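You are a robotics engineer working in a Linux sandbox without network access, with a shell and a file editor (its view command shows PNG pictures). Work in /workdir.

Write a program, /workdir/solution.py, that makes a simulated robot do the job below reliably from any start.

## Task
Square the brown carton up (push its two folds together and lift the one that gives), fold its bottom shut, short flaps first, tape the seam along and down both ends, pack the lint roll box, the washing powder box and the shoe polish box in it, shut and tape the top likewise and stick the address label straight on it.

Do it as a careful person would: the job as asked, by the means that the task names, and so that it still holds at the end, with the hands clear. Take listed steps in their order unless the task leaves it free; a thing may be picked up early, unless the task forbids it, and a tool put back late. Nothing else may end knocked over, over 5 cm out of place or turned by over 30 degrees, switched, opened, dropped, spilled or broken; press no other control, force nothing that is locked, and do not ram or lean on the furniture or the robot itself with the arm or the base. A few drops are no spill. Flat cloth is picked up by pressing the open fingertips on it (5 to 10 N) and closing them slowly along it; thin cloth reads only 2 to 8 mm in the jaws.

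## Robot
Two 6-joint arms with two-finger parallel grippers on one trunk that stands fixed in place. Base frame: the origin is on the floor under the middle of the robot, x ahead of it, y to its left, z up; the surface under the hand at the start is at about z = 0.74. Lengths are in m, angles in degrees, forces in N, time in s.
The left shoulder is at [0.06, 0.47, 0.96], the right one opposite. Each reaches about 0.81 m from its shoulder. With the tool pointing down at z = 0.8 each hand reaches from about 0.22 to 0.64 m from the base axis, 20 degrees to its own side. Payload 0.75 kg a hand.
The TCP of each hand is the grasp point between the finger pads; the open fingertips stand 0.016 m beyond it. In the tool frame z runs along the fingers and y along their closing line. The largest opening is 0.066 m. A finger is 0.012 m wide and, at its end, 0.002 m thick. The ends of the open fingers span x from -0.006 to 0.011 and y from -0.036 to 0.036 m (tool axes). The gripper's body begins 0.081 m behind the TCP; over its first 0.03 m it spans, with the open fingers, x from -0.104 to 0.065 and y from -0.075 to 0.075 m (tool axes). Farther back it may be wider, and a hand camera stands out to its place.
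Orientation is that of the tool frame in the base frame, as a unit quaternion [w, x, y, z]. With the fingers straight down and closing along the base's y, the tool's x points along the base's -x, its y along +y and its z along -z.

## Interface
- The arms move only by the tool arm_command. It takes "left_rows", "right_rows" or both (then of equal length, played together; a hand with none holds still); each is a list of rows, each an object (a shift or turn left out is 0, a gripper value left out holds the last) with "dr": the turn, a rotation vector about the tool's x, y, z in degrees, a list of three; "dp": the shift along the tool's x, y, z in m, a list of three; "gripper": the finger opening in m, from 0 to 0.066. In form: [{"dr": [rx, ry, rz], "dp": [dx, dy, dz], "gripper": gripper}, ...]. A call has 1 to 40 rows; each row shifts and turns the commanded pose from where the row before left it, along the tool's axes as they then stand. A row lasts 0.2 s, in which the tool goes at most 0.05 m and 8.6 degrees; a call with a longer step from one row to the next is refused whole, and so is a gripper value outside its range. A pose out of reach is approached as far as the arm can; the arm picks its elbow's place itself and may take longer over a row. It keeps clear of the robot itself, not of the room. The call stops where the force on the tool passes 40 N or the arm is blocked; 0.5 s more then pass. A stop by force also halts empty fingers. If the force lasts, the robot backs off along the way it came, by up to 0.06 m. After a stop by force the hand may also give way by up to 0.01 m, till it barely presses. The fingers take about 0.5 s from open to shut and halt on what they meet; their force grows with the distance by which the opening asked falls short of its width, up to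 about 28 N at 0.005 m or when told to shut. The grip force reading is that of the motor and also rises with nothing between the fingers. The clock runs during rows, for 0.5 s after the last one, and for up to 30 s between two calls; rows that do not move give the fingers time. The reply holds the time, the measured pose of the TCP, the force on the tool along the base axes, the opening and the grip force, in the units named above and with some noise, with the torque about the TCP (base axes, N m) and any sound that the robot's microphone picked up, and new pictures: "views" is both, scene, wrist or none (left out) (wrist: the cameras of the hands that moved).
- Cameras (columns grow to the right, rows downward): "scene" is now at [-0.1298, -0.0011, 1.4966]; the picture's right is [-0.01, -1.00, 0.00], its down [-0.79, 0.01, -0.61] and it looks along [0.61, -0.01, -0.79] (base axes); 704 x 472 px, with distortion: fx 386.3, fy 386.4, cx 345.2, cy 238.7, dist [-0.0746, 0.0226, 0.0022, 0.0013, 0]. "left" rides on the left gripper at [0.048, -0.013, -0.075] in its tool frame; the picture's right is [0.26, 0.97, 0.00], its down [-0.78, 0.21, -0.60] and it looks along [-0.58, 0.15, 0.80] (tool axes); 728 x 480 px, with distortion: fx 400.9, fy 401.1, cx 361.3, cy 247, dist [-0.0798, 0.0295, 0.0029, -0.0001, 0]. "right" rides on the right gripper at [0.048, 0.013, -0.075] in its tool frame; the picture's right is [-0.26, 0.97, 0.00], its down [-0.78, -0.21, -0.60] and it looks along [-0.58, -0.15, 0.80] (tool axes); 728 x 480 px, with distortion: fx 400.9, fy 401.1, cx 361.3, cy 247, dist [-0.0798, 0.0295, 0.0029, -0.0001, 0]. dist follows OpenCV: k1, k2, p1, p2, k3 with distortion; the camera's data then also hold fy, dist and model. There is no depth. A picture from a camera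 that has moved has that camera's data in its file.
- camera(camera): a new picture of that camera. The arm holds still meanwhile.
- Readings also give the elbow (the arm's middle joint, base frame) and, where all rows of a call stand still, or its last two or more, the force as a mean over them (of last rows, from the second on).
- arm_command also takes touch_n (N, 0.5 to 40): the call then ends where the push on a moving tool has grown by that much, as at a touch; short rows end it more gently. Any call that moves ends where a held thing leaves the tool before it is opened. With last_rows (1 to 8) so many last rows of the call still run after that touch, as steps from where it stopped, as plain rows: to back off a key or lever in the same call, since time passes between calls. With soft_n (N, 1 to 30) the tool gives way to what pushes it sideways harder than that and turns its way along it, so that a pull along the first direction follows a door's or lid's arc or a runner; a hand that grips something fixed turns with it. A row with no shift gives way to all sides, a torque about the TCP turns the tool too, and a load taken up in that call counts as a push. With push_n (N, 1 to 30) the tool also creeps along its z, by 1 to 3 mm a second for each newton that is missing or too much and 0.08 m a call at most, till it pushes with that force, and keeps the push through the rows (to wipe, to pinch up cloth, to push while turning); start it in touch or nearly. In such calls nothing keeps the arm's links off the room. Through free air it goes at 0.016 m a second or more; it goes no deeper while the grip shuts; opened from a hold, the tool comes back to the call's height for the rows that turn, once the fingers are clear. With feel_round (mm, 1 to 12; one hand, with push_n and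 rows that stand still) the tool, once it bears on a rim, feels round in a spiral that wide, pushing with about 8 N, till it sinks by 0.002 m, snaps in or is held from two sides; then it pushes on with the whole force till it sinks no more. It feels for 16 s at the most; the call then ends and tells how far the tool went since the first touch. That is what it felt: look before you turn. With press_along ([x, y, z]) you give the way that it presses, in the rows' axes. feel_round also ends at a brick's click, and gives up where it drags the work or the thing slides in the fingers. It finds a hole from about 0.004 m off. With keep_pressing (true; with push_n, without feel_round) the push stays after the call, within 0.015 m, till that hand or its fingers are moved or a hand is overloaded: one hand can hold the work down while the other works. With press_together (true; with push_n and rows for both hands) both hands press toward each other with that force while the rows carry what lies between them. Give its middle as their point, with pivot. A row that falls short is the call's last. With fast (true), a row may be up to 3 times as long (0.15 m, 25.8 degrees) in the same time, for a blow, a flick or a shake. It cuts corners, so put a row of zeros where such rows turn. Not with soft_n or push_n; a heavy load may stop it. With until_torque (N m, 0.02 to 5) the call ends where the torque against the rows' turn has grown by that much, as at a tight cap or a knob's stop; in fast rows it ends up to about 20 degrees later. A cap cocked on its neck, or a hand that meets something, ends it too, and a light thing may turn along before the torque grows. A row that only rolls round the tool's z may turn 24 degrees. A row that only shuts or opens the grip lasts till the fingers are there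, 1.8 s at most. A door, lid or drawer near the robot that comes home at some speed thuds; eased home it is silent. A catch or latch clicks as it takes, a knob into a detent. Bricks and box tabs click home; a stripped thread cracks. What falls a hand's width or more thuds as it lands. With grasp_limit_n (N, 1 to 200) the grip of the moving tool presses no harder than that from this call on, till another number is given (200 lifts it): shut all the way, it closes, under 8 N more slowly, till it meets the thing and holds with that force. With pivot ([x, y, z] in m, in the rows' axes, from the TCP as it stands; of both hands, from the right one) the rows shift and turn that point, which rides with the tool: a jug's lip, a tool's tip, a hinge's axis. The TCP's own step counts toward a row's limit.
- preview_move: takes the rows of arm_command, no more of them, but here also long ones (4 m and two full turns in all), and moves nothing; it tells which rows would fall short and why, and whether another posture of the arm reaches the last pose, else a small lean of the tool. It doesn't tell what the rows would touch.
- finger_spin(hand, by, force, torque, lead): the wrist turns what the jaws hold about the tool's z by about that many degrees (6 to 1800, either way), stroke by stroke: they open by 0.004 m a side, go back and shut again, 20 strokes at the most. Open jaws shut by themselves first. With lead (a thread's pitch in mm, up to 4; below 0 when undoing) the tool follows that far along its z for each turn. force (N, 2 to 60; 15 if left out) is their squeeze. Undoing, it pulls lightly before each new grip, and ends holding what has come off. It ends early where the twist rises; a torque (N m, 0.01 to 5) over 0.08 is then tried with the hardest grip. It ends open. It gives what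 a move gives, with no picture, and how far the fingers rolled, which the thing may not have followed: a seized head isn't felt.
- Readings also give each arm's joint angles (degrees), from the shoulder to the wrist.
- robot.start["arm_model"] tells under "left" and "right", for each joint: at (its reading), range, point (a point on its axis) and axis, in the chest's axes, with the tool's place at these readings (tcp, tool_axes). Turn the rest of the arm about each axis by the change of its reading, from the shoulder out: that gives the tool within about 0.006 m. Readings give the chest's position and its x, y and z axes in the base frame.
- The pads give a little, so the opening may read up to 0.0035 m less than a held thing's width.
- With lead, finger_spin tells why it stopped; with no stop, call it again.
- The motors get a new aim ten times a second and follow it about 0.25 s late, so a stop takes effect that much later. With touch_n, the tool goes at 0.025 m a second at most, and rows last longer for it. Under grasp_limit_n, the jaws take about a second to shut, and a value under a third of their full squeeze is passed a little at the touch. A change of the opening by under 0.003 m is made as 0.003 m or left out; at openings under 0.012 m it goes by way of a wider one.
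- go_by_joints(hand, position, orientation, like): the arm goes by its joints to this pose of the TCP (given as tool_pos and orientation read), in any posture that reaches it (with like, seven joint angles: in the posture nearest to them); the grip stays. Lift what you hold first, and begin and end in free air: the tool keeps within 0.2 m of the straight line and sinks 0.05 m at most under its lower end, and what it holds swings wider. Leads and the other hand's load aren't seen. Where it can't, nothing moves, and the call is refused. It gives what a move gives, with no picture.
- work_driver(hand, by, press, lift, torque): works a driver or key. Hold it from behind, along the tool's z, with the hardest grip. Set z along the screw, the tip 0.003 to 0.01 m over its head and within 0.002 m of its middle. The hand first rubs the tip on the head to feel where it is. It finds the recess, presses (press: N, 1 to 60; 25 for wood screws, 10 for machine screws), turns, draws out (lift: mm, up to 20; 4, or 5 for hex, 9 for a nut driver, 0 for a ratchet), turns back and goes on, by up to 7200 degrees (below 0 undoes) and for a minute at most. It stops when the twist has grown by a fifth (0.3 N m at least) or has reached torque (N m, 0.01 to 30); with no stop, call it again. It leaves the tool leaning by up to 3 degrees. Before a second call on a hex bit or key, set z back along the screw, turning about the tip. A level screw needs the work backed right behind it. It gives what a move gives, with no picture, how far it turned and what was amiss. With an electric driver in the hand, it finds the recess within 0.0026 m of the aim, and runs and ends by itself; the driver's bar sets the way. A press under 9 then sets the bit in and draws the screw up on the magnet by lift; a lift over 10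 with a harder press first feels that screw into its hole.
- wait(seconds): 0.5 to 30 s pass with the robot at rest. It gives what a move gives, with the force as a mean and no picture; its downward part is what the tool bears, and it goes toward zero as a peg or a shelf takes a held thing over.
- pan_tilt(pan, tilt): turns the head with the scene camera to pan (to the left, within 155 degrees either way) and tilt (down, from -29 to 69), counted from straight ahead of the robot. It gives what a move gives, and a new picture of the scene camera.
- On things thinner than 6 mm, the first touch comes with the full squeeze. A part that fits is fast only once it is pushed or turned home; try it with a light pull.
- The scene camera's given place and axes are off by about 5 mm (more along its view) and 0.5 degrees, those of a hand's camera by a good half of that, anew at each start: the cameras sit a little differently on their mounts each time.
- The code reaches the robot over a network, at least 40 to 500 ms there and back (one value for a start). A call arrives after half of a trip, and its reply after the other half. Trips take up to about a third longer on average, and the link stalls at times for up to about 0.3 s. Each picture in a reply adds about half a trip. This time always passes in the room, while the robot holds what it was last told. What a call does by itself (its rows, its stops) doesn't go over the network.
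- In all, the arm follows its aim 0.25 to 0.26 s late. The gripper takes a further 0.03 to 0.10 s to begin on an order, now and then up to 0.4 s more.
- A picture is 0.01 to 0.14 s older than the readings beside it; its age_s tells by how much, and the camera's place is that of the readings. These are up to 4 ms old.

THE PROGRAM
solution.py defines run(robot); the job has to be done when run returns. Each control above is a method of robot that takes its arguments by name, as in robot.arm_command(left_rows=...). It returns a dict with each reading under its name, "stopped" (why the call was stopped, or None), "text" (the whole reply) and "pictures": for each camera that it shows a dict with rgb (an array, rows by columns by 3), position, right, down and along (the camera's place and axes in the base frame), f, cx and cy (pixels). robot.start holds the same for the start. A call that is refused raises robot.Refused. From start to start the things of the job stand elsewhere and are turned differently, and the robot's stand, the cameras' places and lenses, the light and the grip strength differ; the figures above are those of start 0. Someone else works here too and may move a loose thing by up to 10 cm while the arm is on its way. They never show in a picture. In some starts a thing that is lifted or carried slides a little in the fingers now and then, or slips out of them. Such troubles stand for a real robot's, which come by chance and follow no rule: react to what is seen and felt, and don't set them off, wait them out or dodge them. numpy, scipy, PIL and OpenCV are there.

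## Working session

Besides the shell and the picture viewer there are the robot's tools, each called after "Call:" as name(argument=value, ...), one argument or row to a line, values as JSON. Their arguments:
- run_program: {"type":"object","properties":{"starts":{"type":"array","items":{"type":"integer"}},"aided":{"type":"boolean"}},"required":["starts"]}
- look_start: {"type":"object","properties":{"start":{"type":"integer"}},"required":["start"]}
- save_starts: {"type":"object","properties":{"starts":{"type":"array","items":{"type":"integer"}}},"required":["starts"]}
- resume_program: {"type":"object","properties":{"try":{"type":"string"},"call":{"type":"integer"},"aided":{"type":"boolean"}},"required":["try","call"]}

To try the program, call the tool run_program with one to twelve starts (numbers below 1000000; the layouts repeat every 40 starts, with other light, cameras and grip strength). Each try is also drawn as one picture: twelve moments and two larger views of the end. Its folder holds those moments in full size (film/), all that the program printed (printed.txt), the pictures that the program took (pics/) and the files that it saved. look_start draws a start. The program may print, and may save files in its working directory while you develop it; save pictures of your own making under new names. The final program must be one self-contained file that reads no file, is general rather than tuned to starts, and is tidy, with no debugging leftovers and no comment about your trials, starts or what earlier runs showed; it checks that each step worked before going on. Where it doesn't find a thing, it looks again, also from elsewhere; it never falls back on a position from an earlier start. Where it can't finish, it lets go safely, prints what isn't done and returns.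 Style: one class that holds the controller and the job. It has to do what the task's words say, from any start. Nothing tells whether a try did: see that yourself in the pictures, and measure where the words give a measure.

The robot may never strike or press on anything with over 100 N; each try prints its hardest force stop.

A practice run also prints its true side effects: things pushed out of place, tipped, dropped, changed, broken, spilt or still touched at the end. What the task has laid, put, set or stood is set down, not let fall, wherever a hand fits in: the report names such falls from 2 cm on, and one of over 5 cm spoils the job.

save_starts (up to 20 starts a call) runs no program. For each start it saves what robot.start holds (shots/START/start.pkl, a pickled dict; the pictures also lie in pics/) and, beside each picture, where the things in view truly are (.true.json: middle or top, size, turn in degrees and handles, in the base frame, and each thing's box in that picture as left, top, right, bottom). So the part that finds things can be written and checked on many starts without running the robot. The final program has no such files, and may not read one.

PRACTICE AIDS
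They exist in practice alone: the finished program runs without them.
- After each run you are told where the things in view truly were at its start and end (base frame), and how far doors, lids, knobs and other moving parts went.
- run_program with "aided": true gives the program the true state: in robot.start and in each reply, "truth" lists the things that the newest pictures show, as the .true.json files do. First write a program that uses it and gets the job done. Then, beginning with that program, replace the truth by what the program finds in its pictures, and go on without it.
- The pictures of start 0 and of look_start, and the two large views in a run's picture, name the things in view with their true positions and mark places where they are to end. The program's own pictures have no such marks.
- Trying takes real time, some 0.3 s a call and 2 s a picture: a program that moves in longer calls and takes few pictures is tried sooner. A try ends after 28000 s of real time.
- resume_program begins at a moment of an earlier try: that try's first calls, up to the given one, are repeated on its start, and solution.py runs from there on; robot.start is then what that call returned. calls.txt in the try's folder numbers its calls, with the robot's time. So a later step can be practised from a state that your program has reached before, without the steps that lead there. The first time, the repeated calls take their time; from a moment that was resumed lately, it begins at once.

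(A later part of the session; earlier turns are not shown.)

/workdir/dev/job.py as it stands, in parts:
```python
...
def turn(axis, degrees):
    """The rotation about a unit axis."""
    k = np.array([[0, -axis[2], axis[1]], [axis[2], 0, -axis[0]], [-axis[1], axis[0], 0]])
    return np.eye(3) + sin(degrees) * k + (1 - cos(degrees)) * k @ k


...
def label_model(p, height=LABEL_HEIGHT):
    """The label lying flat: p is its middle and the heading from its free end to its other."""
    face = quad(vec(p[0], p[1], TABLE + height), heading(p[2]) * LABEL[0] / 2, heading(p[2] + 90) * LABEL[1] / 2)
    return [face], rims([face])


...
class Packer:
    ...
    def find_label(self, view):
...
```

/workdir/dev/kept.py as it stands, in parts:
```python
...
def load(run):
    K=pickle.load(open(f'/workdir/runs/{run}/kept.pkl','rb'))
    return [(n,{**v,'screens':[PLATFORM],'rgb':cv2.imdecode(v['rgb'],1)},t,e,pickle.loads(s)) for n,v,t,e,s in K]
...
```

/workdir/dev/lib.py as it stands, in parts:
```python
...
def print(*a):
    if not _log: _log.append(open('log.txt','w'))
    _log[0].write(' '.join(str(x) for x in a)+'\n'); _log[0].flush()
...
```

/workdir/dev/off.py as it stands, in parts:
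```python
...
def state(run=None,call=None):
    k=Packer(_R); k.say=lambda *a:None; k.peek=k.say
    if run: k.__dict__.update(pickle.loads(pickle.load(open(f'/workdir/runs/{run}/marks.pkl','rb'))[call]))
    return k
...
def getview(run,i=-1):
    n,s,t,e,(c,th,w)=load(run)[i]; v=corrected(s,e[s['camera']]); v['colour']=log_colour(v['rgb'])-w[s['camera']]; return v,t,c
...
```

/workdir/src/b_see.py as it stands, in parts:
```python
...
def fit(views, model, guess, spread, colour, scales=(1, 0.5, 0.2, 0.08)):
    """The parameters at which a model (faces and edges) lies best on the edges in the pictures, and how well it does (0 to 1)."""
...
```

```bash
cd /workdir && ls shots | head -50 | tr '\n' ' '; python - <<'E'
import json,glob
for s in (19,22):
    for f in glob.glob(f'shots/{s}/pics/*scene*.true.json')+glob.glob(f'shots/{s}/*scene*.true.json'):
        d=json.load(open(f))
        it=d if isinstance(d,list) else d.get('things',d)
        for t in it:
            if 'label' in str(t.get('name','')): print(s,t)
E
grep -n "label" runs/184_start99/log.txt | head; cat dev/har.py
```

```text
0 1 10 11 12 13 14 15 16 17 18 19 2 20 21 22 23 24 25 26 27 28 29 3 30 31 32 33 34 35 36 37 38 39 4 5 6 7 8 9 19 {'name': 'address label', 'centre': [0.423, 0.242, 0.815], 'size': [0.076, 0.114, 0.0], 'yaw': -83.0, 'tilt': 0, 'foot_top_z': [0.814, 0.816], 'box': [190, 274, 220, 312]}
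19 {'name': 'label feeder', 'centre': [0.448, 0.245, 0.777], 'size': [0.12, 0.118, 0.075], 'yaw': -83.0, 'tilt': 0, 'foot_top_z': [0.74, 0.815], 'box': [184, 264, 233, 317]}
22 {'name': 'address label', 'centre': [0.454, 0.181, 0.815], 'size': [0.076, 0.114, 0.0], 'yaw': -116.0, 'tilt': 0, 'foot_top_z': [0.814, 0.816], 'box': [264, 261, 312, 299]}
22 {'name': 'label feeder', 'centre': [0.477, 0.17, 0.777], 'size': [0.12, 0.118, 0.075], 'yaw': -116.0, 'tilt': 0, 'foot_top_z': [0.74, 0.815], 'box': [266, 253, 324, 310]}
283:refine label [0.434 0.241 5.631] [ 0.006 -0.002 -1.17 ] 0.549390998360132
289:label slip [-0.001  0.002 -9.389 16.02 ] 0.6895654153389236
290:#824 T KB=90 KT=90 carton:[0.444, -0.092, 0.792] y-46 t90 fB=90 fT=90 lB=90 lT=90 label:[0.41, -0.135, 0.895] y-144 t28 lw=89 rB=90 rT=98
293:label [  0.415  -0.126 316.224] [ 0.413 -0.13   0.846] 313.64659730378105
294:#840 T KB=90 KT=90 carton:[0.444, -0.092, 0.792] y-46 t90 fB=90 fT=90 lB=90 lT=90 label:[0.409, -0.124, 0.846] y-133 t0 lw=89 rB=90 rT=98
297:label [  0.415  -0.126 316.55 ] [ 0.413 -0.13   0.846] 313.64659730378105
298:#853 T KB=90 KT=90 carton:[0.444, -0.092, 0.792] y-46 t90 fB=90 fT=90 lB=90 lT=90 label:[0.409, -0.124, 0.846] y-133 t0 lw=89 rB=90 rT=98
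301:label [  0.415  -0.125 316.782] [ 0.413 -0.13   0.846] 313.64659730378105
302:#863 T KB=90 KT=90 carton:[0.444, -0.092, 0.792] y-46 t90 fB=90 fT=90 lB=90 lT=90 label:[0.409, -0.124, 0.845] y-133 t0 lw=89 rB=90 rT=98
import sys,pickle,re,glob,traceback,os,time
sys.path.insert(0,'/workdir/dev')
import job
from job import *
np.set_printoptions(precision=3,suppress=True,linewidth=220)
_f=[]
def log(*a):
    if not _f: _f.append(open('log.txt','w'))
    _f[0].write(' '.join(str(x) for x in a)+'\n'); _f[0].flush()
job.log=log; job.print=log
class Dev(Packer):
    verbose=0; n=0; done=0; until=10; spy=1
    def __init__(s,robot,resume=None):
        s.truth={}; s.lags=[]; s.marks={}; s.kept=[]
        super().__init__(robot)
        if resume:
            s.marks=pickle.load(open(f'/workdir/runs/{resume[0]}/marks.pkl','rb')); st=pickle.loads(s.marks[resume[1]]); s.__dict__.update(st); s.marks={k:v for k,v in s.marks.items() if k<=resume[1]}
            if s.gun_home is None: s.gun_home=s.things['gun']
            if 'left_tool_pos' in robot.start: assert np.abs(np.subtract(robot.start['right_tool_pos'],s.reading['right_tool_pos'])).max()<.003,'resume mismatch'
    def mark(s,name=''):
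        st={k:v for k,v in s.__dict__.items() if k not in ('robot','marks','verbose','lags','kept','until','spy','once')}; st['reading']={k:v for k,v in s.reading.items() if k!='pictures'}
        s.marks[s.n]=pickle.dumps(st); pickle.dump(s.marks,open('marks.pkl','wb')); log(f'== mark {s.n} {name} t={s.reading["time"]:.0f}')
    def call(s,control,**a):
        try: r=super().call(control,**a)
        except s.robot.Refused as e: log('REFUSED',control,e); raise
        except GunDropped: s.n+=1; log('GUN DROPPED',s.heard); s.mark('DROPPED'); raise
        s.n+=1
        if r.get('pictures'):
            for t in r.get('truth') or []:
                s.truth[t['name'].replace('brown carton ','')]=t
                if t['name'].endswith('wall') and 'now' in t and 'left wall' in s.truth: s.truth['left wall']={**s.truth['left wall'],'now':180-t['now'] if 'back' in t['name'] else t['now']}
        x=[l for l in r['text'].split('\n') if l and not re.match(r'(time|left_|right_|chest|head pan|(left|right) joints allow|stops so|picture)',l)]
        x=[l[:150] for l in x if control in ('arm_command','wait') or r['stopped']]
        if control=='arm_command':
            for h in HANDS:
                if h+'_rows' in a: s.lags.append((h,s.aim_joints[h],s.aim_joints[h]-s.joints(h),s.drag[h],s.trim[h],s.aim[h][2]))
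        if x or (s.verbose and control=='arm_command'): log(f'#{s.n}',*[s.brief(h) for h in HANDS if h+'_rows' in a],*x)
        return r
    def brief(s,h):
        return f"{h[0]} {s.point(h)} e{((s.aim[h][0]-s.pose(h)[0])*1000).round().astype(int)} F{np.round(s.reading[h+'_force']).astype(int)} w{s.width(h):.3f} q{s.joints(h).round().astype(int)}"
    def shoot(s,camera,head=None):
        v=super().shoot(camera,head); s.kept.append((s.n,{**v,'rgb':cv2.imencode('.jpg',v['rgb'],[cv2.IMWRITE_JPEG_QUALITY,97,cv2.IMWRITE_JPEG_SAMPLING_FACTOR,cv2.IMWRITE_JPEG_SAMPLING_FACTOR_444])[1]},dict(s.truth),dict(s.error),pickle.dumps((s.carton,s.things,s.wood)))); return v
    def say(s,*names):
        o=[]
        for n,t in s.truth.items():
            if 'now' in t and (n=='left wall' or 'flap' in n and abs(t['now'])>1.5): o.append(''.join(w[0] if i!=1 or w=='wall' else w[0].upper() for i,w in enumerate(n.replace('back','Kback').split()[:2]))+f"={t['now']:.0f}")
            elif n in ('brown carton',)+names: o.append(f"{n.split()[-1]}:{t.get('centre',t.get('top'))} y{t['yaw']:.0f} t{t.get('tilt')}")
        log(f'#{s.n} T',' '.join(sorted(o)))
    def check(s):
        o=[]
        for n,p in s.things.items():
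            t=s.truth.get({'gun':'red tape gun','label':'address label','flat':'inside'}.get(n,n))
            if not t or not s.blocks_of(n): continue
            c=vec(*t['top'][:2],0)+turn(Z,t['yaw'])@vec(.075,.045,0) if n=='flat' else t['centre']
            o.append(f"{n[:4]} {(p[0]-c[0])*1000:.0f},{(p[1]-c[1])*1000:.0f},{wrap(p[2]-t['yaw']-90*(n not in('flat','gun')),180):.0f}")
        log('err',*o)
    def gun_truth(s):
        g=s.truth['red tape gun']; p,R,_=s.pose('right'); v=R.T@(np.array(g['centre'])-g['handles'][0]); o=R.T@(np.array(g['centre'])-p)
        sw=np.degrees(np.arctan2(v[0],v[2])); ln=np.degrees(np.arcsin(v[1]/np.linalg.norm(v)))+10.25
        A=gun_in_hand((sw,ln,0,0,0))[1]; rol=p+R@(o+A@ROLLER); c=s.truth['brown carton']; a=heading(c['yaw']+180); a=a*np.sign(a@heading(s.carton[2])); r=np.cross(Z,a)
        m=np.array(c['centre']); m=m-r*.076*np.sign((m-s.rim()[0])@r); m[2]=s.rim()[0][2]
        log(f'#{s.n} T gun sw {sw:.1f} play {ln:.1f} grip',(-A.T@o-GRIP).round(3),'roller s,t,z',vec((rol-m)@a,(rol-m)@r,(rol-m)[2]),f'lean {np.degrees(np.arcsin((R@A)[:,0]@a)):.0f}','C',m[:2],c['yaw'],c.get('tilt'),f"w{s.width('right')} N{s.reading['right_finger_force']:.0f} F{np.dot(s.reading['right_force'],a):.1f},{s.reading['right_force'][2]:.1f}",'e',((s.aim['right'][0]-p)*1000).round().astype(int))
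    def peek_gun(s):
        if s.spy: s.shoot('scene'); s.gun_truth()
    once=0
    def taped(s): return super().taped() or s.once
    def skip(s,l): del l[s.until:]; del l[:s.done]
    def stage(s): s.done+=1; s.mark(f'STAGE{s.done}')
    def trace_back(s): log(' < '.join(f.name for f in traceback.extract_tb(sys.exc_info()[2])[::-1])); s.peek(*GOODS,'address label','red tape gun'); s.mark('FAILED')
    def peek(s,*names,head=None):
        if s.spy: s.shoot('scene',head); s.say(*names)
def find_mark(st):
    F=[]
    for lg in sorted(glob.glob('/workdir/runs/*/log.txt'),reverse=True):
        for n,t in re.findall(r'== mark (\d+) \S* t=(\d+)',open(lg).read()):
            if abs(int(t)-st['time'])<15:
                r=pickle.loads(pickle.load(open(lg[:-7]+'marks.pkl','rb'))[int(n)])['reading']
                F.append((max(np.abs(np.subtract(st[h+'_tool_pos'],r[h+'_tool_pos'])).max() for h in HANDS)+abs(r['time']-st['time'])*2e-4+len(F)*1e-7,lg,int(n)))
    e,lg,n=min(F); log('resumed',lg,n,round(e,4)); return lg.split('/')[3],n
def go(robot,f,resume=None):
    if resume is None and robot.start['time']>5: resume=find_mark(robot.start)
    d=Dev(robot,resume)
    try: f(d)
    except BaseException: log(''.join(traceback.format_exc().splitlines(True)[-7:]))
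    pickle.dump(d.kept,open('kept.pkl','wb')); pickle.dump(d.lags,open('lags.pkl','wb'))
```

```bash
cd /workdir && cat src/f_boxes.py src/l_job.py
```

```text
    # Sliding and carrying things

    def sliding(self, name, goal, hand, spot):
        """Waypoints that slide a thing to a goal with the fingertips pressed on a spot of its top, if the hand can do that."""
        start, top = self.things[name], TABLE + (GOODS[name][1][2] if name in GOODS else 0.006)
        ends = [vec(*place[:2], top) + turn(Z, place[2] - start[2]) @ spot for place in (start, goal)]
        close = np.linalg.norm(spot) > 0.14 and np.linalg.norm((ends[0] - shoulder(hand))[:2]) < 0.38
        for (pitch, spin), skew in itertools.product(TRAILING + DRAGGING if close else DRAGGING, (0, 25, -25, 45, -45)):
            axes = sloping(heading(azimuth(ends[0] - shoulder(hand)) + skew), pitch) @ turn(Z, spin)
            path = [at(ends[0] + 0.045 * Z, axes), *(at(end, axes, force=-6 * Z) for end in ends), at(ends[1] + 0.045 * Z, axes)]
            if min(ends[0][0], ends[1][0]) > 0.22 and self.workable(hand, path, opening=0, ignore=[name]):
                return path
        return None

    def plan_slide(self, name, goal):
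        """The paths by which one hand slides a box, or both hands the flat carton, to a goal."""
        start = self.things[name]
        if name in GOODS:
            paths = ((hand, self.sliding(name, goal, hand, 0.012 * heading(azimuth(start - goal)))) for hand in HANDS)
            return next(({hand: path} for hand, path in paths if path), None)
        paths = {}
        for hand, out, near in itertools.product(HANDS, (0.155, 0.13, 0.1), (0, -0.05, 0.05)):
            paths[hand] = paths.get(hand) or self.sliding(name, goal, hand, turn(Z, start[2]) @ vec(-out * SIDE[hand], near, 0))
        return paths if all(paths.values()) else None

    def slide(self, name, goal):
        paths, before = self.plan_slide(name, goal), self.things[name]
        if paths is None:
            raise Failed("the carton is out of reach")
        for hand, path in paths.items():
            self.approach(hand, path, 0)
        there = self.refine(name, "scene") or name in GOODS and self.refine(name, *paths)
        if not there or np.linalg.norm((self.things[name] - before)[:2]) > 0.015:
            self.look_again(name)
            if np.linalg.norm((self.things[name] - before)[:2]) > 0.015:
                return
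            for hand, path in paths.items():
                self.approach(hand, path, 0)
        self.move({hand: [shifted(path[1], 0.015 * Z)] for hand, path in paths.items()})
        self.settle(*paths)
        self.move({hand: [shifted(path[1], NONE), path[1]] for hand, path in paths.items()}, step=0.008, hold=1)
        self.move({hand: path[2:3] for hand, path in paths.items()}, step=0.006, angle=2, hold=1)
        self.settle(*paths, but=[Z], within=0.004)
        self.move({hand: [shifted(path[2], NONE), path[3]] for hand, path in paths.items()}, step=0.01)
        self.note(name, goal); log("slid", name, before, goal)
        self.look_again(name); self.say(name)

    def look_again(self, name, hand=None):
        """Measures a thing with the camera of a hand that has just let it go, or else searches for it."""
        there = hand and self.refine(name, hand)
        self.rest(*HANDS)
        if not there:
            self.locate(name)

    def holding(self, place, grip, lift=0.0):
        """The waypoint at which a hand with this grip has its box at a place."""
        axes = turn(Z, place[2])
        return at(vec(*place[:2], TABLE + lift) + axes @ grip[0], axes @ grip[1], NONE)

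    def box_grips(self, name, place, leans=LEANS, least=0.001, zones=()):
        """The hands and tool poses (in the box's axes) that can take a box at a place."""
        size = GOODS[name][1]
        for lean, way, hand in itertools.product(leans, (0, 180), sorted(HANDS, key=lambda hand: SIDE[hand] * place[1])):
            back = np.interp(lean, (-45, -10, 10, 20, 25, 45), (-0.015, 0, 0, -0.011, 0.008, 0.015))
            grip = turn(Z, way) @ vec(-back, 0, size[2] - 0.008), turn(Z, way) @ turn(Y, -lean) @ DOWN
            low = self.holding(place, grip)
            if inverse(hand, low, 0.015) and self.workable(hand, [shifted(low, 0.06 * Z), low], least, opening=OPEN, ignore=[name], extra=zones):
                yield hand, grip

    def plan_carry(self, name, choices, ignore=()):
        """The first of the choices of hand, grip and goal that works, with the least height at which the box gets there."""
        start, size = self.things[name], GOODS[name][1]
        others = [box for key, box in self.obstacles.items() if not key.startswith(name)]
        for hand, grip, goal in choices:
            goal = vec(*goal[:2], start[2] + wrap(goal[2] - start[2]))
            way = [on_table(place, size) for place in np.linspace(start, goal, 12)]
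            lift = 0.015 + max([0] + [box[0][2] + box[2][2] + 0.005 - TABLE for box in others if clearance(way, [box]) < 0.01])
            path = [self.holding(place, grip, z) for place, z in
                    ((start, 0.06), (start, 0), (start, lift), (goal, lift), (goal, 0), (goal, max(lift, 0.06)))]
            if self.trace(hand, path[-2:]) and self.workable(hand, path, 0.001, opening=OPEN, ignore=[name, *ignore]):
                return hand, grip, goal, lift, path
        return None

    def lies_well(self, name, place, zones, leans, spare=0.0):
        """Whether a box at a place is outside the zones, and a hand can take it there with one of the leans, if any are given."""
        return (clearance([on_table(place, GOODS[name][1])], zones) > 0.002 + spare
                and (not leans or any(self.box_grips(name, place, leans, 0.001 + 0.7 * spare, zones))))

    def parking(self, name, zones, leans):
        """Choices of hand, grip and goal that bring a box to a free place where it lies well, the nearest first."""
        start, size = self.things[name], GOODS[name][1]
        grips = list(self.box_grips(name, start))
        others = self.blocks_of(*(set(SHAPES) - {name}), "carton", "other work")
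        spots = [vec(x, y) for x in np.arange(0.275, 0.66, 0.015) for y in np.arange(-0.38, 0.37, 0.02)]
        spots.sort(key=lambda spot: np.linalg.norm(spot - start[:2]) + (abs(spot[1]) < 0.13) + 0.2 * (spot[1] < -0.35))
        for twists, spot, hand in itertools.product(((0, 35, -35), (70, -70, 105, -105)), spots, {hand: None for hand, _ in grips}):
            outward = spot - shoulder(hand)[:2]
            for goal in (vec(*spot, 0.7 * azimuth(outward) + twist) for twist in twists):
                if (np.linalg.norm(outward) < (0.6 if leans == PACKING_LEANS else 0.69) and clearance([on_table(goal, size)], others) > 0.025
                        and self.lies_well(name, goal, zones, leans, 0.01)):
                    yield from ((hand, grip, goal + 180 * Z * (grip[1][0, 0] > 0)) for owner, grip in grips if owner == hand)

    def sliding_place(self, name, zones, leans):
        """The nearest place to which a box can be slid so that it lies well, even if it stays a little behind."""
        start, size = self.things[name], GOODS[name][1]
        others = self.blocks_of(*(set(SHAPES) - {name}), "carton")
        least = min(0.012, clearance(self.blocks_of(name), others) - 0.002)
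        for distance, way in itertools.product((0.04, 0.07, 0.1, 0.14, 0.18), range(60, 420, 15)):
            change = distance * heading(way)
            if (clearance([on_table(start + change * share, size) for share in np.linspace(0.2, 1, 5)], others) > least
                    and all(self.lies_well(name, start + change - lag * heading(way), zones, leans, 0.004) for lag in (0, 0.015))
                    and self.plan_slide(name, start + change)):
                return start + change
        return None

    def take_box(self, name, hand, grip, path):
        """Grips a box and lifts it a little; false if it is no longer there."""
        size = GOODS[name][1]
        self.approach(hand, path, OPEN)
        if not self.refine(name, hand):
            return False
        low = self.holding(self.things[name], grip)
        if not self.trace(hand, [self.aim[hand], shifted(low, 0.04 * Z), low, *path[2:]], self.aim_joints[hand]):
            return False
        self.go(hand, shifted(low, 0.04 * Z))
        self.settle(hand, within=0.0015)
        if self.go(hand, shifted(low, 0.028 * Z)) and self.go(hand, low, step=0.005, touch_n=22):
            self.settle(hand)
            self.set_grip(hand, 0, 10)
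        if not size[2] - 0.006 < self.width(hand) < size[1] + 0.004:
            self.let_go(hand)
            return False
        self.forget(name)
        self.way_back[hand] = [shifted(low, 0.06 * Z), low]
        body = rod(vec(size[1] - size[0], 0, size[2]) / 2, vec(size[0] - size[1], 0, size[2]) / 2, size[1] / 2, 3)
        self.held[hand], self.payload[hand] = placed(body, (-grip[1].T @ grip[0], grip[1].T)), (1.0, NONE)
        return True

    def let_go(self, hand, opening=OPEN, away=0.06 * Z):
        self.held[hand], self.payload[hand] = np.zeros((0, 4)), (0.0, NONE)
        self.way_back.pop(hand, None)
        self.set_grip(hand, opening)
        self.shift(hand, away)

    def carry_box(self, name, hand, grip, goal, lift, path):
        if self.take_box(name, hand, grip, path):
            if self.go(hand, *path[2:4], shifted(path[4], 0.01 * Z), step=0.015, angle=5):
                self.go(hand, path[4], step=0.005)
            self.let_go(hand)
            self.note(name, goal); log("carried", name, goal); self.peek(name)
        self.look_again(name, hand)

    def move_box(self, name, *demands):
        """Carries or slides a box so that it meets an earlier demand (zones and leans) than it does now; false if it can't."""
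        for demand in itertools.takewhile(lambda demand: not self.lies_well(name, self.things[name], *demand), demands):
            self.rest(*HANDS)
            plan = self.plan_carry(name, self.parking(name, *demand))
            if plan:
                self.carry_box(name, *plan)
                return True
            goal = self.sliding_place(name, *demand)
            if goal is not None:
                self.slide(name, goal)
                return True
        return False

    def boxes_in(self, zones):
        """The boxes on the table that reach into the zones, from right to left."""
        return sorted((name for name in GOODS if name in self.things and not self.lies_well(name, self.things[name], zones, None)),
                      key=lambda name: self.things[name][1])

    def clear(self, zones):
        """Takes the boxes out of the zones; false if one stays more than a little inside."""
        for _ in range(8):
            if not any(self.move_box(name, (zones, None), ([], LEANS)) for name in self.boxes_in(zones)):
                break
        return clearance([on_table(self.things[name], size - 0.025) for name, (_, size) in GOODS.items()], zones) > 0

    # The job

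    def shut(self):
        self.carry_carton(self.shutting_place()); self.mark("carried")
        self.fold_flaps()

    def fill(self):
        self.bend_left_flap(0, -80); self.mark("splayed")
        self.pack()
        self.bend_left_flap(-50, -3)

    def survey(self):
        """Finds the things, and moves the gun a little aside if it leaves no room for the carton."""
        self.calibrate()
        self.locate("gun", "label", "flat", *GOODS); self.check()
        self.forget("unseen")
        gun = self.things["gun"]
        aside = next((by for by in (0, 0.036, 0.07) if max(self.shutting_room(blocks("gun", gun - by * Y))) > 0.015), 0.1)
        self.gun_home = gun - aside * Y
        if aside:
            self.restore_gun()

    def withdraw(self, hand):
        """Sets down what the hand still carries and takes it clear."""
        if hand == "right" and self.gun is not None:
            self.shift(hand, 0.1 * Z)
            self.put_gun_back()
        elif hand in self.way_back:
            self.approach(hand, self.way_back[hand])
            self.go(hand, *self.way_back[hand], step=0.008)
            self.let_go(hand)
        elif self.room(hand, [self.joints(hand)])[0] < 0.02:
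            self.let_go(hand, away=NONE)
            self.shift(hand, 0.04 * (Z - self.aim[hand][1][:, 2]))
        self.rest(hand)

    def work(self):
        steps_left = [("find the things", self.survey), ("square the carton up", self.square_up), ("stand it up", self.stand_up),
                      ("fold the bottom", self.shut), ("tape the bottom", self.tape), ("turn it over", self.turn_over),
                      ("pack the boxes", self.fill), ("fold the top", self.shut), ("tape the top", self.tape),
                      ("stick the label on", self.stick_label)]; self.skip(steps_left)
        try:
            while steps_left:
                steps_left[0][1]()
                steps_left.pop(0); self.stage()
            self.rest(*HANDS)
        except (Failed, self.robot.Refused) as trouble:
            print(f"Stopped: {trouble}. Not done: " + ", ".join(name for name, _ in steps_left)); self.trace_back()
            for hand in reversed(HANDS):
                with contextlib.suppress(Failed, self.robot.Refused):
                    self.withdraw(hand)


def run(robot):
    Packer(robot).work()
```

```bash
cd /workdir && cat src/i_tape.py; cat dev/off.py
```

```text
    # Taping

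    def gun_path(self, place, swing, slip=0.0, spin=180):
        """Waypoints that take the lying gun by its handle and raise it about its nose, till it has that swing in the jaws."""
        nose, last = vec(*place[:2], TABLE) + turn(Z, place[2]) @ vec(NOSE, GRIP[1], 0), (105 - swing) / 1.5

        def raised(share, side, yaw, slew):
            axes = turn(Z, place[2] + slew * share)
            return at(nose + axes @ turn(Y, last * share) @ vec(GRIP[0] + slip - NOSE, 0, GRIP[2] + 0.029), axes @ turn(Z, yaw)
                      @ turn(X, side * (1 - share)) @ turn(Y, 15 - 0.5 * last * share) @ DOWN @ turn(Z, spin), NONE)

        arcs = [[raised(share, *(way * vec(*choice))) for share in np.linspace(0, 1, 5)]
                for choice in ((0, 0, 0), (0, 0, 12), (3, 2, 14), (6, 3, 16)) for way in (1, -1)]
        back = -0.04 * heading(place[2])
        return self.easiest("right", [[shifted(arc[0], 0.08 * Z), *arc, shifted(arc[-1], 0.12 * Z + back)] for arc in arcs], 0.3)

    def hold_gun(self, pose):
        self.gun = vec(*pose)
        origin, axes = gun_in_hand(self.gun)
        self.held["right"], self.payload["right"] = placed(GUN_SPHERES, (origin, axes)), (4.0, origin + axes @ vec(0.02, -0.01, 0))

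    def dangling(self, pitch):
        """The waypoint at which the gun hangs beside the carton, in line with the seam."""
        return at(DANGLING, sloping(heading(self.carton[2] - 90), pitch), NONE)

    def measure_gun(self):
        """Finds how the gun sits in the jaws; false if it isn't there."""
        place, axes, _ = self.pose("right")

        def model(p):
            origin, turned = gun_in_hand(p)
            return gun_shape(place + axes @ origin, axes @ turned)

        views = [self.look(head=(-15, 45)), self.look("left")]
        views[1]["arms"][0] = self.spheres("left", self.joints("left"), OPEN + 0.02)
        pose, quality = max((fit(views, model, (self.gun[0] + swing, 0, 0, self.gun[3], 0), (5, 3, 1, 0.008, 0.003), "gun")
                             for swing in (0, -8, 8)), key=lambda found: found[1])
        log("gun", pose, quality); self.gun_truth()
        if quality > 0.2:
            self.hold_gun(pose)
        return quality > 0.2

    def raise_gun(self, path, swing):
        """Takes the gun up along a path; false if it doesn't come."""
        if not self.trace("right", [self.aim["right"], *path], self.aim_joints["right"]):
            self.approach("right", path)
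        self.go("right", shifted(path[1], 0.04 * Z))
        self.settle("right")
        self.pinch("right", path[1:2], 15)
        self.hold_gun((swing + 3, 0, 0, *SLIP)); self.peek_gun()
        if not self.go("right", *path[2:-1], step=0.015, hold=1):
            self.lay_gun(path[1::-1])
            return False
        self.set_grip("right", 0); self.peek_gun()
        self.go("right", path[-1])
        self.forget("gun"); self.mark("raised")
        return True

    def lay_gun(self, path):
        self.go("right", *path[:-1], step=0.012, hold=1); self.peek('red tape gun')
        self.gun = None
        self.let_go("right", 0.055, 0.09 * Z)

    def take_gun(self):
        """Picks the gun up and brings it to the far end of the seam."""
        self.plan_swing()
        for _ in range(5):
            with contextlib.suppress(GunDropped):
                self.approach("right", self.gun_path(self.things["gun"], self.least_swing), 0.055)
                if self.refine("gun", "right", "scene") and self.raise_gun(self.gun_path(self.things["gun"], self.least_swing), self.least_swing):
                    self.approach("right", [self.dangling(90), self.dangling(55)])
                    self.carton_stayed(0.03)
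                    self.go("right", self.dangling(55), self.rolling(-0.16, 0.035, 15), hold=2)
                    if self.measure_gun():
                        return
                    self.put_gun_back()
            self.restore_gun()
        raise Failed("the tape gun can't be picked up")

    def topple_gun(self, place, lie):
        """Tips the gun from its edge onto a side."""
        origin, axes = lying_gun(place, lie)
        along, handle = heading(place[2]), origin + axes @ GRIP
        for way in (-np.sign(lie), np.sign(lie)):
            edge = vec(*place[:2], TABLE) + 0.024 * way * heading(place[2] - 90)
            arc = [at(edge + tip @ (handle - edge), tip @ turn(Z, wrap(place[2], 180)) @ DOWN, NONE)
                   for tip in (turn(along, way * angle) for angle in (0, 15, 30, 48))]
            if self.workable("right", [shifted(arc[0], 0.1 * Z), *arc], 0, opening=0.03, ignore=["gun"], fingers=False):
                self.approach("right", [shifted(arc[0], 0.1 * Z), *arc], OPEN)
                self.pinch("right", arc[:1], 15)
                self.go("right", *arc[1:], step=0.006, hold=1)
                return self.let_go("right", away=0.1 * Z)
        raise Failed("the fallen tape gun is out of reach")

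    def bring_gun_home(self, place, lie):
        """Raises the gun till it hangs straight from the hand, and lays it down in its own place with its hub up."""
        place = place + (lie > 0) * 2 * GRIP[1] * heading(place[2] - 90)
        for spin in (180, 0):
            up, down = self.gun_path(place, 0, -0.025, spin), self.gun_path(self.gun_home, 0, SLIP[0] - 0.025, spin + lie)[::-1]
            if self.workable("right", up, 0, opening=0.055, ignore=["gun"], fingers=False) and self.trace("right", down):
                self.approach("right", up, 0.055)
                if self.raise_gun(up, 0):
                    self.approach("right", down)
                    self.lay_gun(down)
                return
        raise Failed("the fallen tape gun is out of reach")

    def restore_gun(self):
        """Sees to it that the gun lies in its own place with its hub up."""
        for _ in range(6):
            self.let_go("right", 0.055, 0.03 * Z)
            self.rest("right")
            self.forget("gun")
            self.follow_carton()
            place, lie = self.find_fallen_gun()
            if lie == 0 and np.all(np.abs(place - self.gun_home) < (0.022, 0.022, 12)):
                return self.note("gun", place)
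            self.obstacles["gun"] = bounds(gun_model(lie)(place)[0], place[2])
            with contextlib.suppress(GunDropped):
                (self.topple_gun if lie % 180 else self.bring_gun_home)(place, lie)
        raise Failed("the tape gun doesn't get back to its place")

    def plan_swing(self):
        """The less the gun is swung in the jaws, the firmer they hold it: finds the least that lets the arm reach the whole seam."""
        for self.least_swing in range(28, 50, 3):
            self.gun = vec(self.least_swing, 0, 0, *SLIP)
            if any(self.ease("right", path) > 0.4 for path in self.trace("right", [self.rolling(*stage) for stage in SEAM])):
                break
        self.gun = None; log("least swing", self.least_swing)

    def put_gun_back(self):
        path = self.gun_path(self.gun_home, self.gun[0], self.gun[3])[::-1]
        self.go("right", self.dangling(55), self.dangling(90))
        self.approach("right", path)
        self.lay_gun(path)
        self.note("gun", self.gun_home)

    def rolling(self, s, z, lean, push=0.0, press=0.0):
        """The waypoint with the roller's axis at s along the seam and z over it, and the gun leaning back.

        A push along the seam turns the gun a little in the jaws. In the air and at the near end it is canted to spare the arm."""
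        middle, along, _ = self.rim()
        pose = self.gun + vec(0, np.interp(lean, (0, 20), (1, 0)) - 1.3 * push, 0, 0, 0)
        cant = max(np.interp(lean, (-26, 10), (1.5, 0)),
                   self.least_swing - pose[0] + np.interp(lean, (-50, -33), (7, 0)) + np.interp(z, (0.015, 0.035), (0, 12)))
        origin, axes = gun_in_hand(pose)
        upright = frame(heading(self.carton[2] + 90), x=along * sin(lean) - Z * cos(lean))
        return at(middle + s * along + z * Z, upright @ turn(Y, cant) @ axes.T, origin + axes @ ROLLER, push * along - press * Z)

    def roll(self, *stages):
        """Runs the roller through stages; true if tape was heard to come off the roll."""
        self.heard.clear()
        self.go("right", *(self.rolling(*stage) for stage in stages), step=0.008, angle=3, hold=1)
        self.peek_gun()
        return "rip" in "".join(self.heard)

    def roller_lead(self):
        """How far the roller has run ahead of its aim, as it does when it loses what it bears on."""
        origin, axes = gun_in_hand(self.gun)
        roller = origin + axes @ ROLLER
        lead = self.point("right", roller) - self.aim["right"][0] - self.aim["right"][1] @ roller
        log("lead", lead @ self.rim()[1], lead[2])
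        return lead

    def steadying(self):
        """Waypoints on which the left hand holds the carton down beside the seam."""
        middle, along, right = self.rim()
        hold = at(middle + 0.04 * along - 0.055 * right, sloping(heading(self.carton[2] + 124), 42), vec(0.011, 0, 0.016), -19 * Z)
        return [shifted(hold, 0.04 * Z), shifted(hold, NONE), hold]

    def tape_far_end(self):
        """Sticks the tape's end to the far wall and rolls it up over the edge; tells where along the seam the roller then stands."""
        wall, along = -LONG - ROLLER_RADIUS, self.rim()[1]
        self.roll((-0.16, TAIL, 18))
        self.settle("right")
        for push, aside in ((4.8, 0), (5.4, 0.005), (6.6, -0.01)):
            self.gun[4] += aside
            self.roll((wall - 0.005, TAIL, 18), (wall, TAIL, 18, push))
            wall += np.clip(self.roller_lead() @ along, -0.008, 0.008)
            if self.roll((wall, TAIL, 18, push), (wall, -0.016, 18, push), (wall, -0.009, 18, 3.6)):
                break
        else:
            raise Failed("the tape doesn't take on the far end")
        on_wall = self.roller_lead()
        for z in (0.006, 0.012, 0.018, 0.024):
            self.roll((wall, z, 18, 3.2))
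            if (self.roller_lead() - on_wall) @ along > 0.013:
                break
        for s, rise in ((-0.088, 0.01), (-0.08, 0.016), (-0.072, 0.024)):
            self.roll((s - 0.006, z + rise, 18), (s, ON_TOP, 18, 0.5, 1), (s, ON_TOP, 18, 0.5, 8))
            lead = self.roller_lead()
            if lead @ along > -0.01 and lead[2] > -0.018:
                return s
            self.roll((wall, z + rise, 18))
        raise Failed("the roller doesn't get onto the carton")

    def steer(self, s):
        """Looks where the roller's black end stands beside the seam, and corrects the gun's place in the jaws by that."""
        view, (middle, along, right), cells = self.look(), self.rim(), np.linspace(-0.034, 0.034, 69)
        grid = middle + ON_TOP * Z + (s + cells)[:, None, None] * along + (ROLLER_END + cells)[:, None] * right
        shade = sample(view["colour"], project(view, grid))[..., 2]
        spot = (cv2.GaussianBlur(shade, (0, 0), 8) - cv2.GaussianBlur(shade, (0, 0), 3))[10:-10, 16:-16]
        i, j = np.add(np.unravel_index(spot.argmax(), spot.shape), (10, 16))
        log("steer", s, cells[i].round(3), cells[j].round(3), spot.max().round(2), in_sight(view, grid[i, j][None])[0]); self.gun_truth()
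        if spot.max() > 0.3 and in_sight(view, grid[i, j][None])[0]:
            self.gun[4] -= np.clip(0.8 * cells[j], -0.006, 0.006)

    def roll_on_top(self, sink, *stages):
        """Rolls on by places and leans with an even push; sink is how much higher than reckoned the top has proved so far."""
        for s, lean in stages:
            sink = np.clip(sink + self.roller_lead()[2] + 0.003, -0.012, 0.006)
            self.roll((s, ON_TOP + sink, lean, 0.5, np.interp(lean, (-26, 4), (7.5, 8.5))))
            self.steer(s)
        return sink

    def tape_near_end(self, sink):
        """Rolls the tape over the near edge and down the wall, and tips the gun so that its blade cuts it."""
        wall, sink = LONG + ROLLER_RADIUS, np.clip(sink + self.roller_lead()[2], -0.012, 0.006)
        below, tail = sink - 0.018, sink + TAIL
        for s in wall + np.arange(-3, 4) * 0.008:
            self.roll((s, ON_TOP + sink, -45, 0, 6))
            if self.roller_lead()[2] < -0.007:
                break
        lean = next((lean for lean in (-67, -65, -63, -61) if any(self.room("right", path, ignore=["carton"]).min() > 0.01 for path in self.trace(
            "right", [self.rolling(s + 0.018, below, lean), self.rolling(wall, tail, lean, -4.8)]))), -59)
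        self.roll((s + 0.018, sink - 0.006, -50), (s + 0.018, below, lean))
        self.settle("right", but=[self.rim()[1]], rounds=2)
        self.roll((wall, below, lean, -4.8))
        self.roll((wall, tail, lean, -4.8))
        self.roll((wall + 0.05, tail + 0.006, -32))
        self.go("right", *(self.rolling(*stage) for stage in ((wall + 0.05, 0.04, -32), (0, 0.07, 0), (-0.17, 0.04, 5))))

    def lay_tape(self):
        """Lays one strip up the far end, along the seam and down the near end."""
        sink = self.roll_on_top(0, (self.tape_far_end(), 18), (-0.035, 15)); self.mark("half")
        self.lift_off("left", 0.04)
        path = self.steadying()
        self.approach("left", path, 0)
        self.go("left", *path[1:], step=0.008)
        self.carton_stayed(0.008)
        sink = self.roll_on_top(sink, (0, 4), (0.04, -13), (0.065, -26)); self.mark("edge")
        self.tape_near_end(sink)
        self.lift_off("left")

    def tape_share(self, view, first, last, offsets):
        """The share of a line along the seam or down an end where tape shows, against the bare card on both sides."""
        right = self.rim()[2]

        def tint(offset):
            return sample(view["colour"], project(view, np.linspace(first, last, 20) + offset * right))[:, :2].sum(1)

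        return np.mean(np.max([tint(offset) for offset in offsets], 0) - np.median([tint(-0.058), tint(0.058)]) > 0.14)

    def taped(self):
        """Whether the flaps stay shut and tape shows all along the seam and down both ends."""
        self.rest(*HANDS)
        view, fits = self.look(), []
        for angle in (90, 50):
            self.carton[6:] = angle
            fits.append(self.fit_carton(view, search=not fits or fits[0][1] < 0.25))
        self.carton = best_fit(fits, -1)
        self.find_carton()
        if self.carton[6] < 90:
            return False
        (middle, along, _), near, out = self.rim(), self.look(), heading(self.carton[2] + 165)
        self.approach("right", [at(middle - LONG * along + 0.1 * out + 0.01 * Z, frame(-0.2 * out - Z, x=out))], OPEN)
        shares = [self.tape_share(near, middle - 0.104 * along, middle + 0.104 * along, [offset]) for offset in (-0.005, 0.005)]
        shares += [self.tape_share(view, edge - 0.008 * Z, edge - 0.036 * Z, (-0.015, 0, 0.015))
                   for view, edge in ((near, middle + LONG * along), (self.look("right"), middle - LONG * along))]
        log("tape", np.array(shares))
        return min(shares) > 0.85

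    def tape(self):
        for attempt in range(3):
            if attempt:
                if np.any(np.abs(self.carton[:3] - self.shutting_place()) > (0.025, 0.025, 6)):
                    self.lift_across(self.shutting_place())
                    if self.taped():
                        return
                self.hold_shut()
            self.take_gun(); self.mark("ready")
            try:
                self.lay_tape()
                self.put_gun_back()
            except GunDropped:
                self.lift_off("left", 0.04)
            self.restore_gun()
            if self.taped():
                return
        raise Failed("the tape doesn't cover the seam and both ends")
from kept import *
job.log=print
class _R: start=pickle.load(open('/workdir/shots/0/start.pkl','rb'))
def state(run=None,call=None):
    k=Packer(_R); k.say=lambda *a:None; k.peek=k.say
    if run: k.__dict__.update(pickle.loads(pickle.load(open(f'/workdir/runs/{run}/marks.pkl','rb'))[call]))
    return k
def why(h,W):
    for q in inverse(h,W[0]):
        o=[]
        for w in W:
            q=nearest(h,w,q,.008)
            if q is None: o.append('far'); break
            o.append(' '.join(f'{x:.0f}' for x in q)+('!' if margin(q)<2 else ''))
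        print(' | '.join(o))
def best(k,h,W,**o):
    P=k.trace(h,W)
    if not P: return None
    p=max(P,key=lambda p:k.ease(h,p)); return round(float(k.ease(h,p)),2),round(float(k.room(h,p,**o).min()*1000))
def getview(run,i=-1):
    n,s,t,e,(c,th,w)=load(run)[i]; v=corrected(s,e[s['camera']]); v['colour']=log_colour(v['rgb'])-w[s['camera']]; return v,t,c
def facegap(k,h,w,opening,flaps=None,skip=10):
    c=k.carton.copy()
    if flaps is not None: c[4:]=flaps
    S=placed(np.r_[hand_spheres(opening),k.held[h]][skip:],w); g=[]
    for f in carton_model(k.height,k.lower)(c)[0]:
        u,v=f[1]-f[0],f[2]-f[1]; g.append(gap_to(S,(f.mean(0),np.c_[unit(u),unit(v),unit(np.cross(u,v))],vec(np.linalg.norm(u)/2,np.linalg.norm(v)/2,.001))))
    return round(min(g)*1000)
def brief(s,h): return f"{h[0]} {s.point(h)} e{((s.aim[h][0]-s.pose(h)[0])*1000).round().astype(int)} F{np.round(s.reading[h+'_force']).astype(int)} M{np.round(s.reading[h+'_moment'],1)} w{s.width(h):.3f} q{s.joints(h).round().astype(int)} dq{(s.aim_joints[h]-s.joints(h)).round(1)}"
```

```bash
cd /workdir && cat src/b_see.py | sed -n 60,194p; cat > dev/f1.py <<'E'
from off import *
import glob
job.log=lambda *a:None
for d in sorted(glob.glob('/workdir/runs/1[78]*')):
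    run=d.split('/')[-1]
    try: L=load(run)
    except Exception: continue
    txt=open(d+'/log.txt').read()
    import re
    m=re.search(r'mark (\d+) STAGE9',txt)
    if not m: continue
    n9=int(m.group(1))
    idx=[i for i,l in enumerate(L) if l[0]>n9]
    li=next((i for i in idx if L[i][1]['camera']=='left'),None)
    if li is None: continue
    k=state(run,n9)
    v0,t,_=getview(run,li-1); vl,_,_=getview(run,li); vs,_,_=getview(run,li+1)
    T=t['address label']; tr=vec(*T['centre'][:2],T['yaw']+90)
    def e(p): 
        d=turn(Z,tr[2]).T@vec(*(p-tr)[:2],0); return f"{d[0]*1000:4.0f} {d[1]*1000:3.0f} {p[2]-tr[2]:4.1f}"
    p0=k.find_label(v0)
    p1=fit([vl,vs],label_model,p0,(0.012,0.012,10),'white')[0]
    p2=fit([vl],label_model,p0,(0.012,0.012,10),'white')[0]
    p3=fit([vl,v0],lambda p:label_model(p,p[3]),(*p0,LABEL_HEIGHT),(0.008,0.008,5,0.004),'white')[0]
    print(run,'|',e(p0),'|',e(p1),'|',e(p2),'|',e(p3[:3]),f'{(p3[3]+TABLE-T["centre"][2])*1000:.0f}',T['centre'][2],flush=True)
E
cd dev && OMP_NUM_THREADS=1 timeout 550 python f1.py
```

```text
        ring = np.linspace(face, np.roll(face, -1, 0), 3, endpoint=False, axis=1).reshape(-1, 3)
        cv2.fillPoly(mask, [np.round(project(view, ring) * 16).astype(np.int32)], 1, shift=4)
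    return mask.astype(np.float32)


def coverage(view, faces, colour):
    """The share of a thing's outside that shows its colour, as far as that is in sight; a face seen edge on doesn't count."""
    faces = np.array(faces)
    centres, normals = faces.mean(1), np.array([unit(np.cross(face[1] - face[0], face[2] - face[1])) for face in faces])
    facing = np.sign(((centres - centres.mean(0)) * normals).sum(1)) * ((view["place"] - centres) * normals).sum(1) > 0.1
    points = np.concatenate([(k * faces + (1 - k) * centres[:, None])[facing].reshape(-1, 3) for k in (0.3, 0.8)])
    seen = in_sight(view, points)
    shades = {"colour": sample(view["colour"], project(view, points))}
    return likeness(shades, colour)[seen].sum() / max(seen.sum(), 0.4 * len(seen), 1)


def rims(faces):
    return np.concatenate([np.stack([face, np.roll(face, -1, 0)], 1) for face in faces])


def fit(views, model, guess, spread, colour, scales=(1, 0.5, 0.2, 0.08)):
    """The parameters at which a model (faces and edges) lies best on the edges in the pictures, and how well it does (0 to 1)."""
    guess, spread, random = np.array(guess, float), np.array(spread, float), np.random.default_rng(0)
    best, maps, quality = guess, [likeness(view, colour) for view in views], 0.0
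    counts = np.ceil(np.linalg.norm(np.diff(model(guess)[1], axis=1)[:, 0], axis=1) / 0.008).astype(int)
    edge = np.repeat(np.arange(len(counts)), counts)
    share = np.concatenate([(np.arange(n) + 0.5) / n for n in counts])[:, None]

    def points(edges):
        return edges[edge, 0] * (1 - share) + edges[edge, 1] * share

    for scale in scales:
        faces, edges = model(best)
        here, moved = points(edges), [points(model(best + 0.01 * s)[1]) for s in np.diag(spread)]
        profiles, slopes, offsets = [], [], np.arange(-40, 40.1, 0.5)
        for view, like in zip(views, maps):
            pixels = project(view, here)
            tangent = project(view, here + 0.01 * (edges[edge, 1] - edges[edge, 0])) - pixels
            tangent /= np.linalg.norm(tangent, axis=1, keepdims=True) + 1e-9
            seen = in_sight(view, here, faces)
            if not seen.any():
                continue
            pixels, tangent = pixels[seen], tangent[seen]
            normal = tangent[:, ::-1] * (1, -1)
            line = pixels[:, None] + offsets[:, None] * normal[:, None]
            shade = sum(sample(view["colour"], line + k * tangent[:, None]) for k in (-1.2, 0, 1.2)) * vec(0.6, 0.6, 0.33)
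            jump = np.linalg.norm(np.roll(shade, -2, 1) - np.roll(shade, 2, 1), axis=2)
            mask, has = outline(view, faces), sample(like, line)
            side = sample(mask, pixels + 3 * normal) - sample(mask, pixels - 3 * normal)
            border = sum(np.roll(has, -k, 1) - np.roll(has, k, 1) for k in (1, 2, 4, 6)) / 4
            profiles.append(0.6 * jump / (jump + 0.15) + 0.6 * side[:, None] * border)
            slopes.append(np.stack([((project(view, m[seen]) - pixels) * normal).sum(1) * 100 for m in moved], 1))
        if not profiles:
            return best, 0.0
        profiles, slopes = np.concatenate(profiles).astype(np.float32), np.concatenate(slopes)
        profiles -= np.median(profiles[:, 50:-50], axis=1, keepdims=True)
        profiles[:, :8] = profiles[:, -8:] = 0
        blur = np.clip(0.25 * scale * np.median(np.linalg.norm(slopes, axis=1)), 0.4, 4)
        smooth = cv2.GaussianBlur(profiles, (0, 1), 2 * blur)

        def scores(changes):
            where = np.clip(80 + 2 * changes @ slopes.T, 0, 159.9)
            low, rows = where.astype(int), np.arange(len(slopes))
            value = smooth[rows, low] + (smooth[rows, low + 1] - smooth[rows, low]) * (where - low)
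            return value.mean(1) - 0.001 * (((best - guess) / spread + changes)**2).sum(1)

        change = np.zeros(len(guess))
        for reach in (1, 0.5):
            tries = np.r_[[change], change + random.uniform(-1, 1, (700, len(guess))) * scale * reach]
            change = tries[scores(tries).argmax()]
        for reach, axis in itertools.product((1, 0.3, 0.1), np.eye(len(guess))):
            tries = change + np.linspace(-1, 1, 21)[:, None] * axis * scale * reach
            change = tries[scores(tries).argmax()]
        best, quality = best + change * spread, scores(change[None])[0] * min(1, len(slopes) / (0.25 * len(edge)))
    return best, quality


def from_above(view, colour, z):
    """A grid over the table at height z, 4 mm fine, and how much it has a colour: -0.5 to 0.5, or 0 where hidden."""
    grid = np.stack(np.meshgrid(np.arange(0.08, 0.8, 0.004), np.arange(-0.68, 0.48, 0.004), [z], indexing="ij"), -1)[:, :, 0]
    seen = in_sight(view, grid.reshape(-1, 3)).reshape(grid.shape[:2])
    return grid, (sample(cv2.blur(likeness(view, colour), (2, 2)), project(view, grid)) - 0.5) * seen


def candidates(view, colour, z, size, yaws, count=2, rim=0.02):
    """The places and headings at which a rectangle of a colour stands out best from what lies round it."""
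    grid, like = from_above(view, colour, z)
    reach = int((np.hypot(*size[:2]) / 2 + rim) / 0.004) + 2
    cells = np.moveaxis(np.mgrid[-reach:reach + 1, -reach:reach + 1], 0, -1) * 0.004
    scores = []
    for yaw in yaws:
        out = (np.abs(cells @ turn(Z, yaw)[:2, :2]) - np.array(size[:2]) / 2).max(-1)
        inside, ring = out < 0, (out > 0.002) & (out < rim)
        scores.append(cv2.filter2D(like, -1, inside / inside.sum() - 0.7 * ring / ring.sum(), borderType=cv2.BORDER_CONSTANT))
    scores, found = np.array(scores), []
    while len(found) < count and scores.max() > 0.3:
        k, i, j = np.unravel_index(scores.argmax(), scores.shape)
        found.append(vec(*grid[i, j, :2], yaws[k]))
        scores[:, np.linalg.norm(grid - grid[i, j], axis=-1) < 0.7 * size[1]] = 0
    return found


def fit_card(view, model, guesses, spread, search=False):
    """Fits a model of the carton; a search goes on round the guesses where they fit badly."""
    def tried(start):
        place, quality = fit([view], model, start, spread, "card")
        mask = outline(view, model(place)[0])
        ring = cv2.dilate(mask, np.ones((21, 21))) - cv2.dilate(mask, np.ones((5, 5)))
        left_over = (likeness(view, "card") * ring).sum() / max(ring.sum(), 1)
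        return place, quality * coverage(view, model(place)[0], "card") * min(1, 1.08 - left_over)

    fits = [tried(guess) for guess in guesses]
    if search and best_fit(fits, 0.22) is None:
        shifts = itertools.product(np.linspace(-0.12, 0.12, 9), np.linspace(-0.12, 0.12, 9), range(-45, 46, 15))
        starts = [np.r_[guess[:3] + shift, guess[3:]] for shift in shifts for guess in guesses]
        fits += map(tried, sorted(starts, key=lambda start: -coverage(view, model(start)[0], "card"))[:25 * len(guesses)])
    return max(fits, key=lambda found: found[1])


def best_fit(fits, least):
    place, quality = max(fits, key=lambda found: found[1], default=(None, 0))
    return place if quality > least else None


def quad(centre, u, v):
    return np.array([centre - u - v, centre + u - v, centre + u + v, centre - u + v])


def cuboid(centre, axes, half):
    h = axes.T * np.array(half)[:, None]
    return [quad(centre + s * h[k], h[k - 1], h[k - 2]) for k in range(3) for s in (-1, 1)]


def disc(centre, axes, radius, count=16):
    return centre + radius * np.array([heading(a) for a in np.arange(count) * 360 / count]) @ axes.T
170_start43 |    1  -1 -0.5 |   -3  -0  0.6 |   -3   0 -0.7 |   -4   0  0.0 2 0.815
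170_start56 |   -7 -10 -0.3 |   -8  -8  1.2 |   -9  -7  0.2 |   -8  -8  0.8 2 0.815
170_start61 |    2  -3 -0.0 |    3  -3  0.3 |   -2  -3 -0.3 |    0  -3  0.3 3 0.815
170_start67 |   -3  -7 -1.3 |   -3  -7 -1.2 |   -3  -7 -1.3 |   -5  -7 -1.5 3 0.815
172_start55 |   -4  -7 -0.7 |   -4  -9 -1.0 |   -4  -9 -1.1 |   -4  -9 -0.9 2 0.815
174_start57 |  -11  -1  0.2 |  -15  -1 -0.1 |  -16   5 -0.2 |  -11   1  0.8 -1 0.815
174_start58 |   -8   4 -0.3 |  -12   6  0.1 |  -13   7 -0.5 |   -7   3  0.1 -1 0.815
174_start59 |    5   2 -0.1 |   14   1 -0.1 |   15  -5 -0.8 |    2   1 -0.5 6 0.815
174_start62 |   -0   6  0.9 |    6   1 -2.0 |   -2   0 -0.7 |   -6   4  1.2 6 0.815
174_start63 |   -5  -4 -0.1 |   -1  -4  0.7 |  -17   5 -0.6 |   -1  -2  0.6 -3 0.815
177_start119 |   -2   0  0.0 |   -2  -0 -0.6 |   -2  -0 -0.6 |   -3  -1 -0.8 3 0.815
177_start65 |   -6  -2 -0.7 |  -12  -3  0.0 |  -12   3 -0.1 |   -7  -1  0.3 -1 0.815
177_start66 |    2   1  0.1 |    1   0  1.1 |    0   1  0.1 |   -0   1  0.3 2 0.815
177_start69 |    1  -1  0.0 |   -2  -1  0.7 |   -3  -0 -0.6 |   -3  -0  0.2 3 0.815
177_start70 |    2  -8 -0.2 |    4  -8  1.4 |    0  -7 -0.0 |   -0  -7  0.9 2 0.815
182_start74 |    3   8  0.8 |    6   6  0.2 |   -1   3 -0.7 |   -5   7  1.5 5 0.815
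182_start75 |   -4  -6 -0.5 |   -9  -3  0.4 |   -9  -3  0.5 |   -6  -2  0.5 0 0.815
182_start77 |   -7   5  0.8 |  -12   5  0.9 |  -12   5  1.0 |  -10   6  0.8 0 0.815
182_start78 |   -3 -12 -1.2 |   -5 -13 -1.6 |   -5  -7 -2.1 |   -3 -11  0.6 1 0.815
183_start71 |   -4  -4 -0.2 |   -6  -6 -0.3 |   -6  -6 -0.9 |   -3  -6 -0.5 -1 0.815
184_start103 |   -3  -3 -0.1 |   -8  -4  0.6 |   -8   4 -1.0 |   -1  -2  0.5 -2 0.815
184_start108 |  -10   3  0.1 |  -16   2  1.1 |  -16   9 -0.5 |   -7   4  0.4 -2 0.815
184_start111 |   -4  -4 -0.3 |   -6  -7 -0.9 |   -6  -7 -1.0 |   -4  -6 -0.6 1 0.815
184_start73 |   -2  -1 -0.8 |   -3  -1  0.3 |   -4  -0 -1.2 |   -4  -1 -0.2 2 0.815
184_start99 |    4   0 -0.2 |   10  -2 -1.7 |   12  -4 -0.6 |    2  -0 -0.3 5 0.815
```

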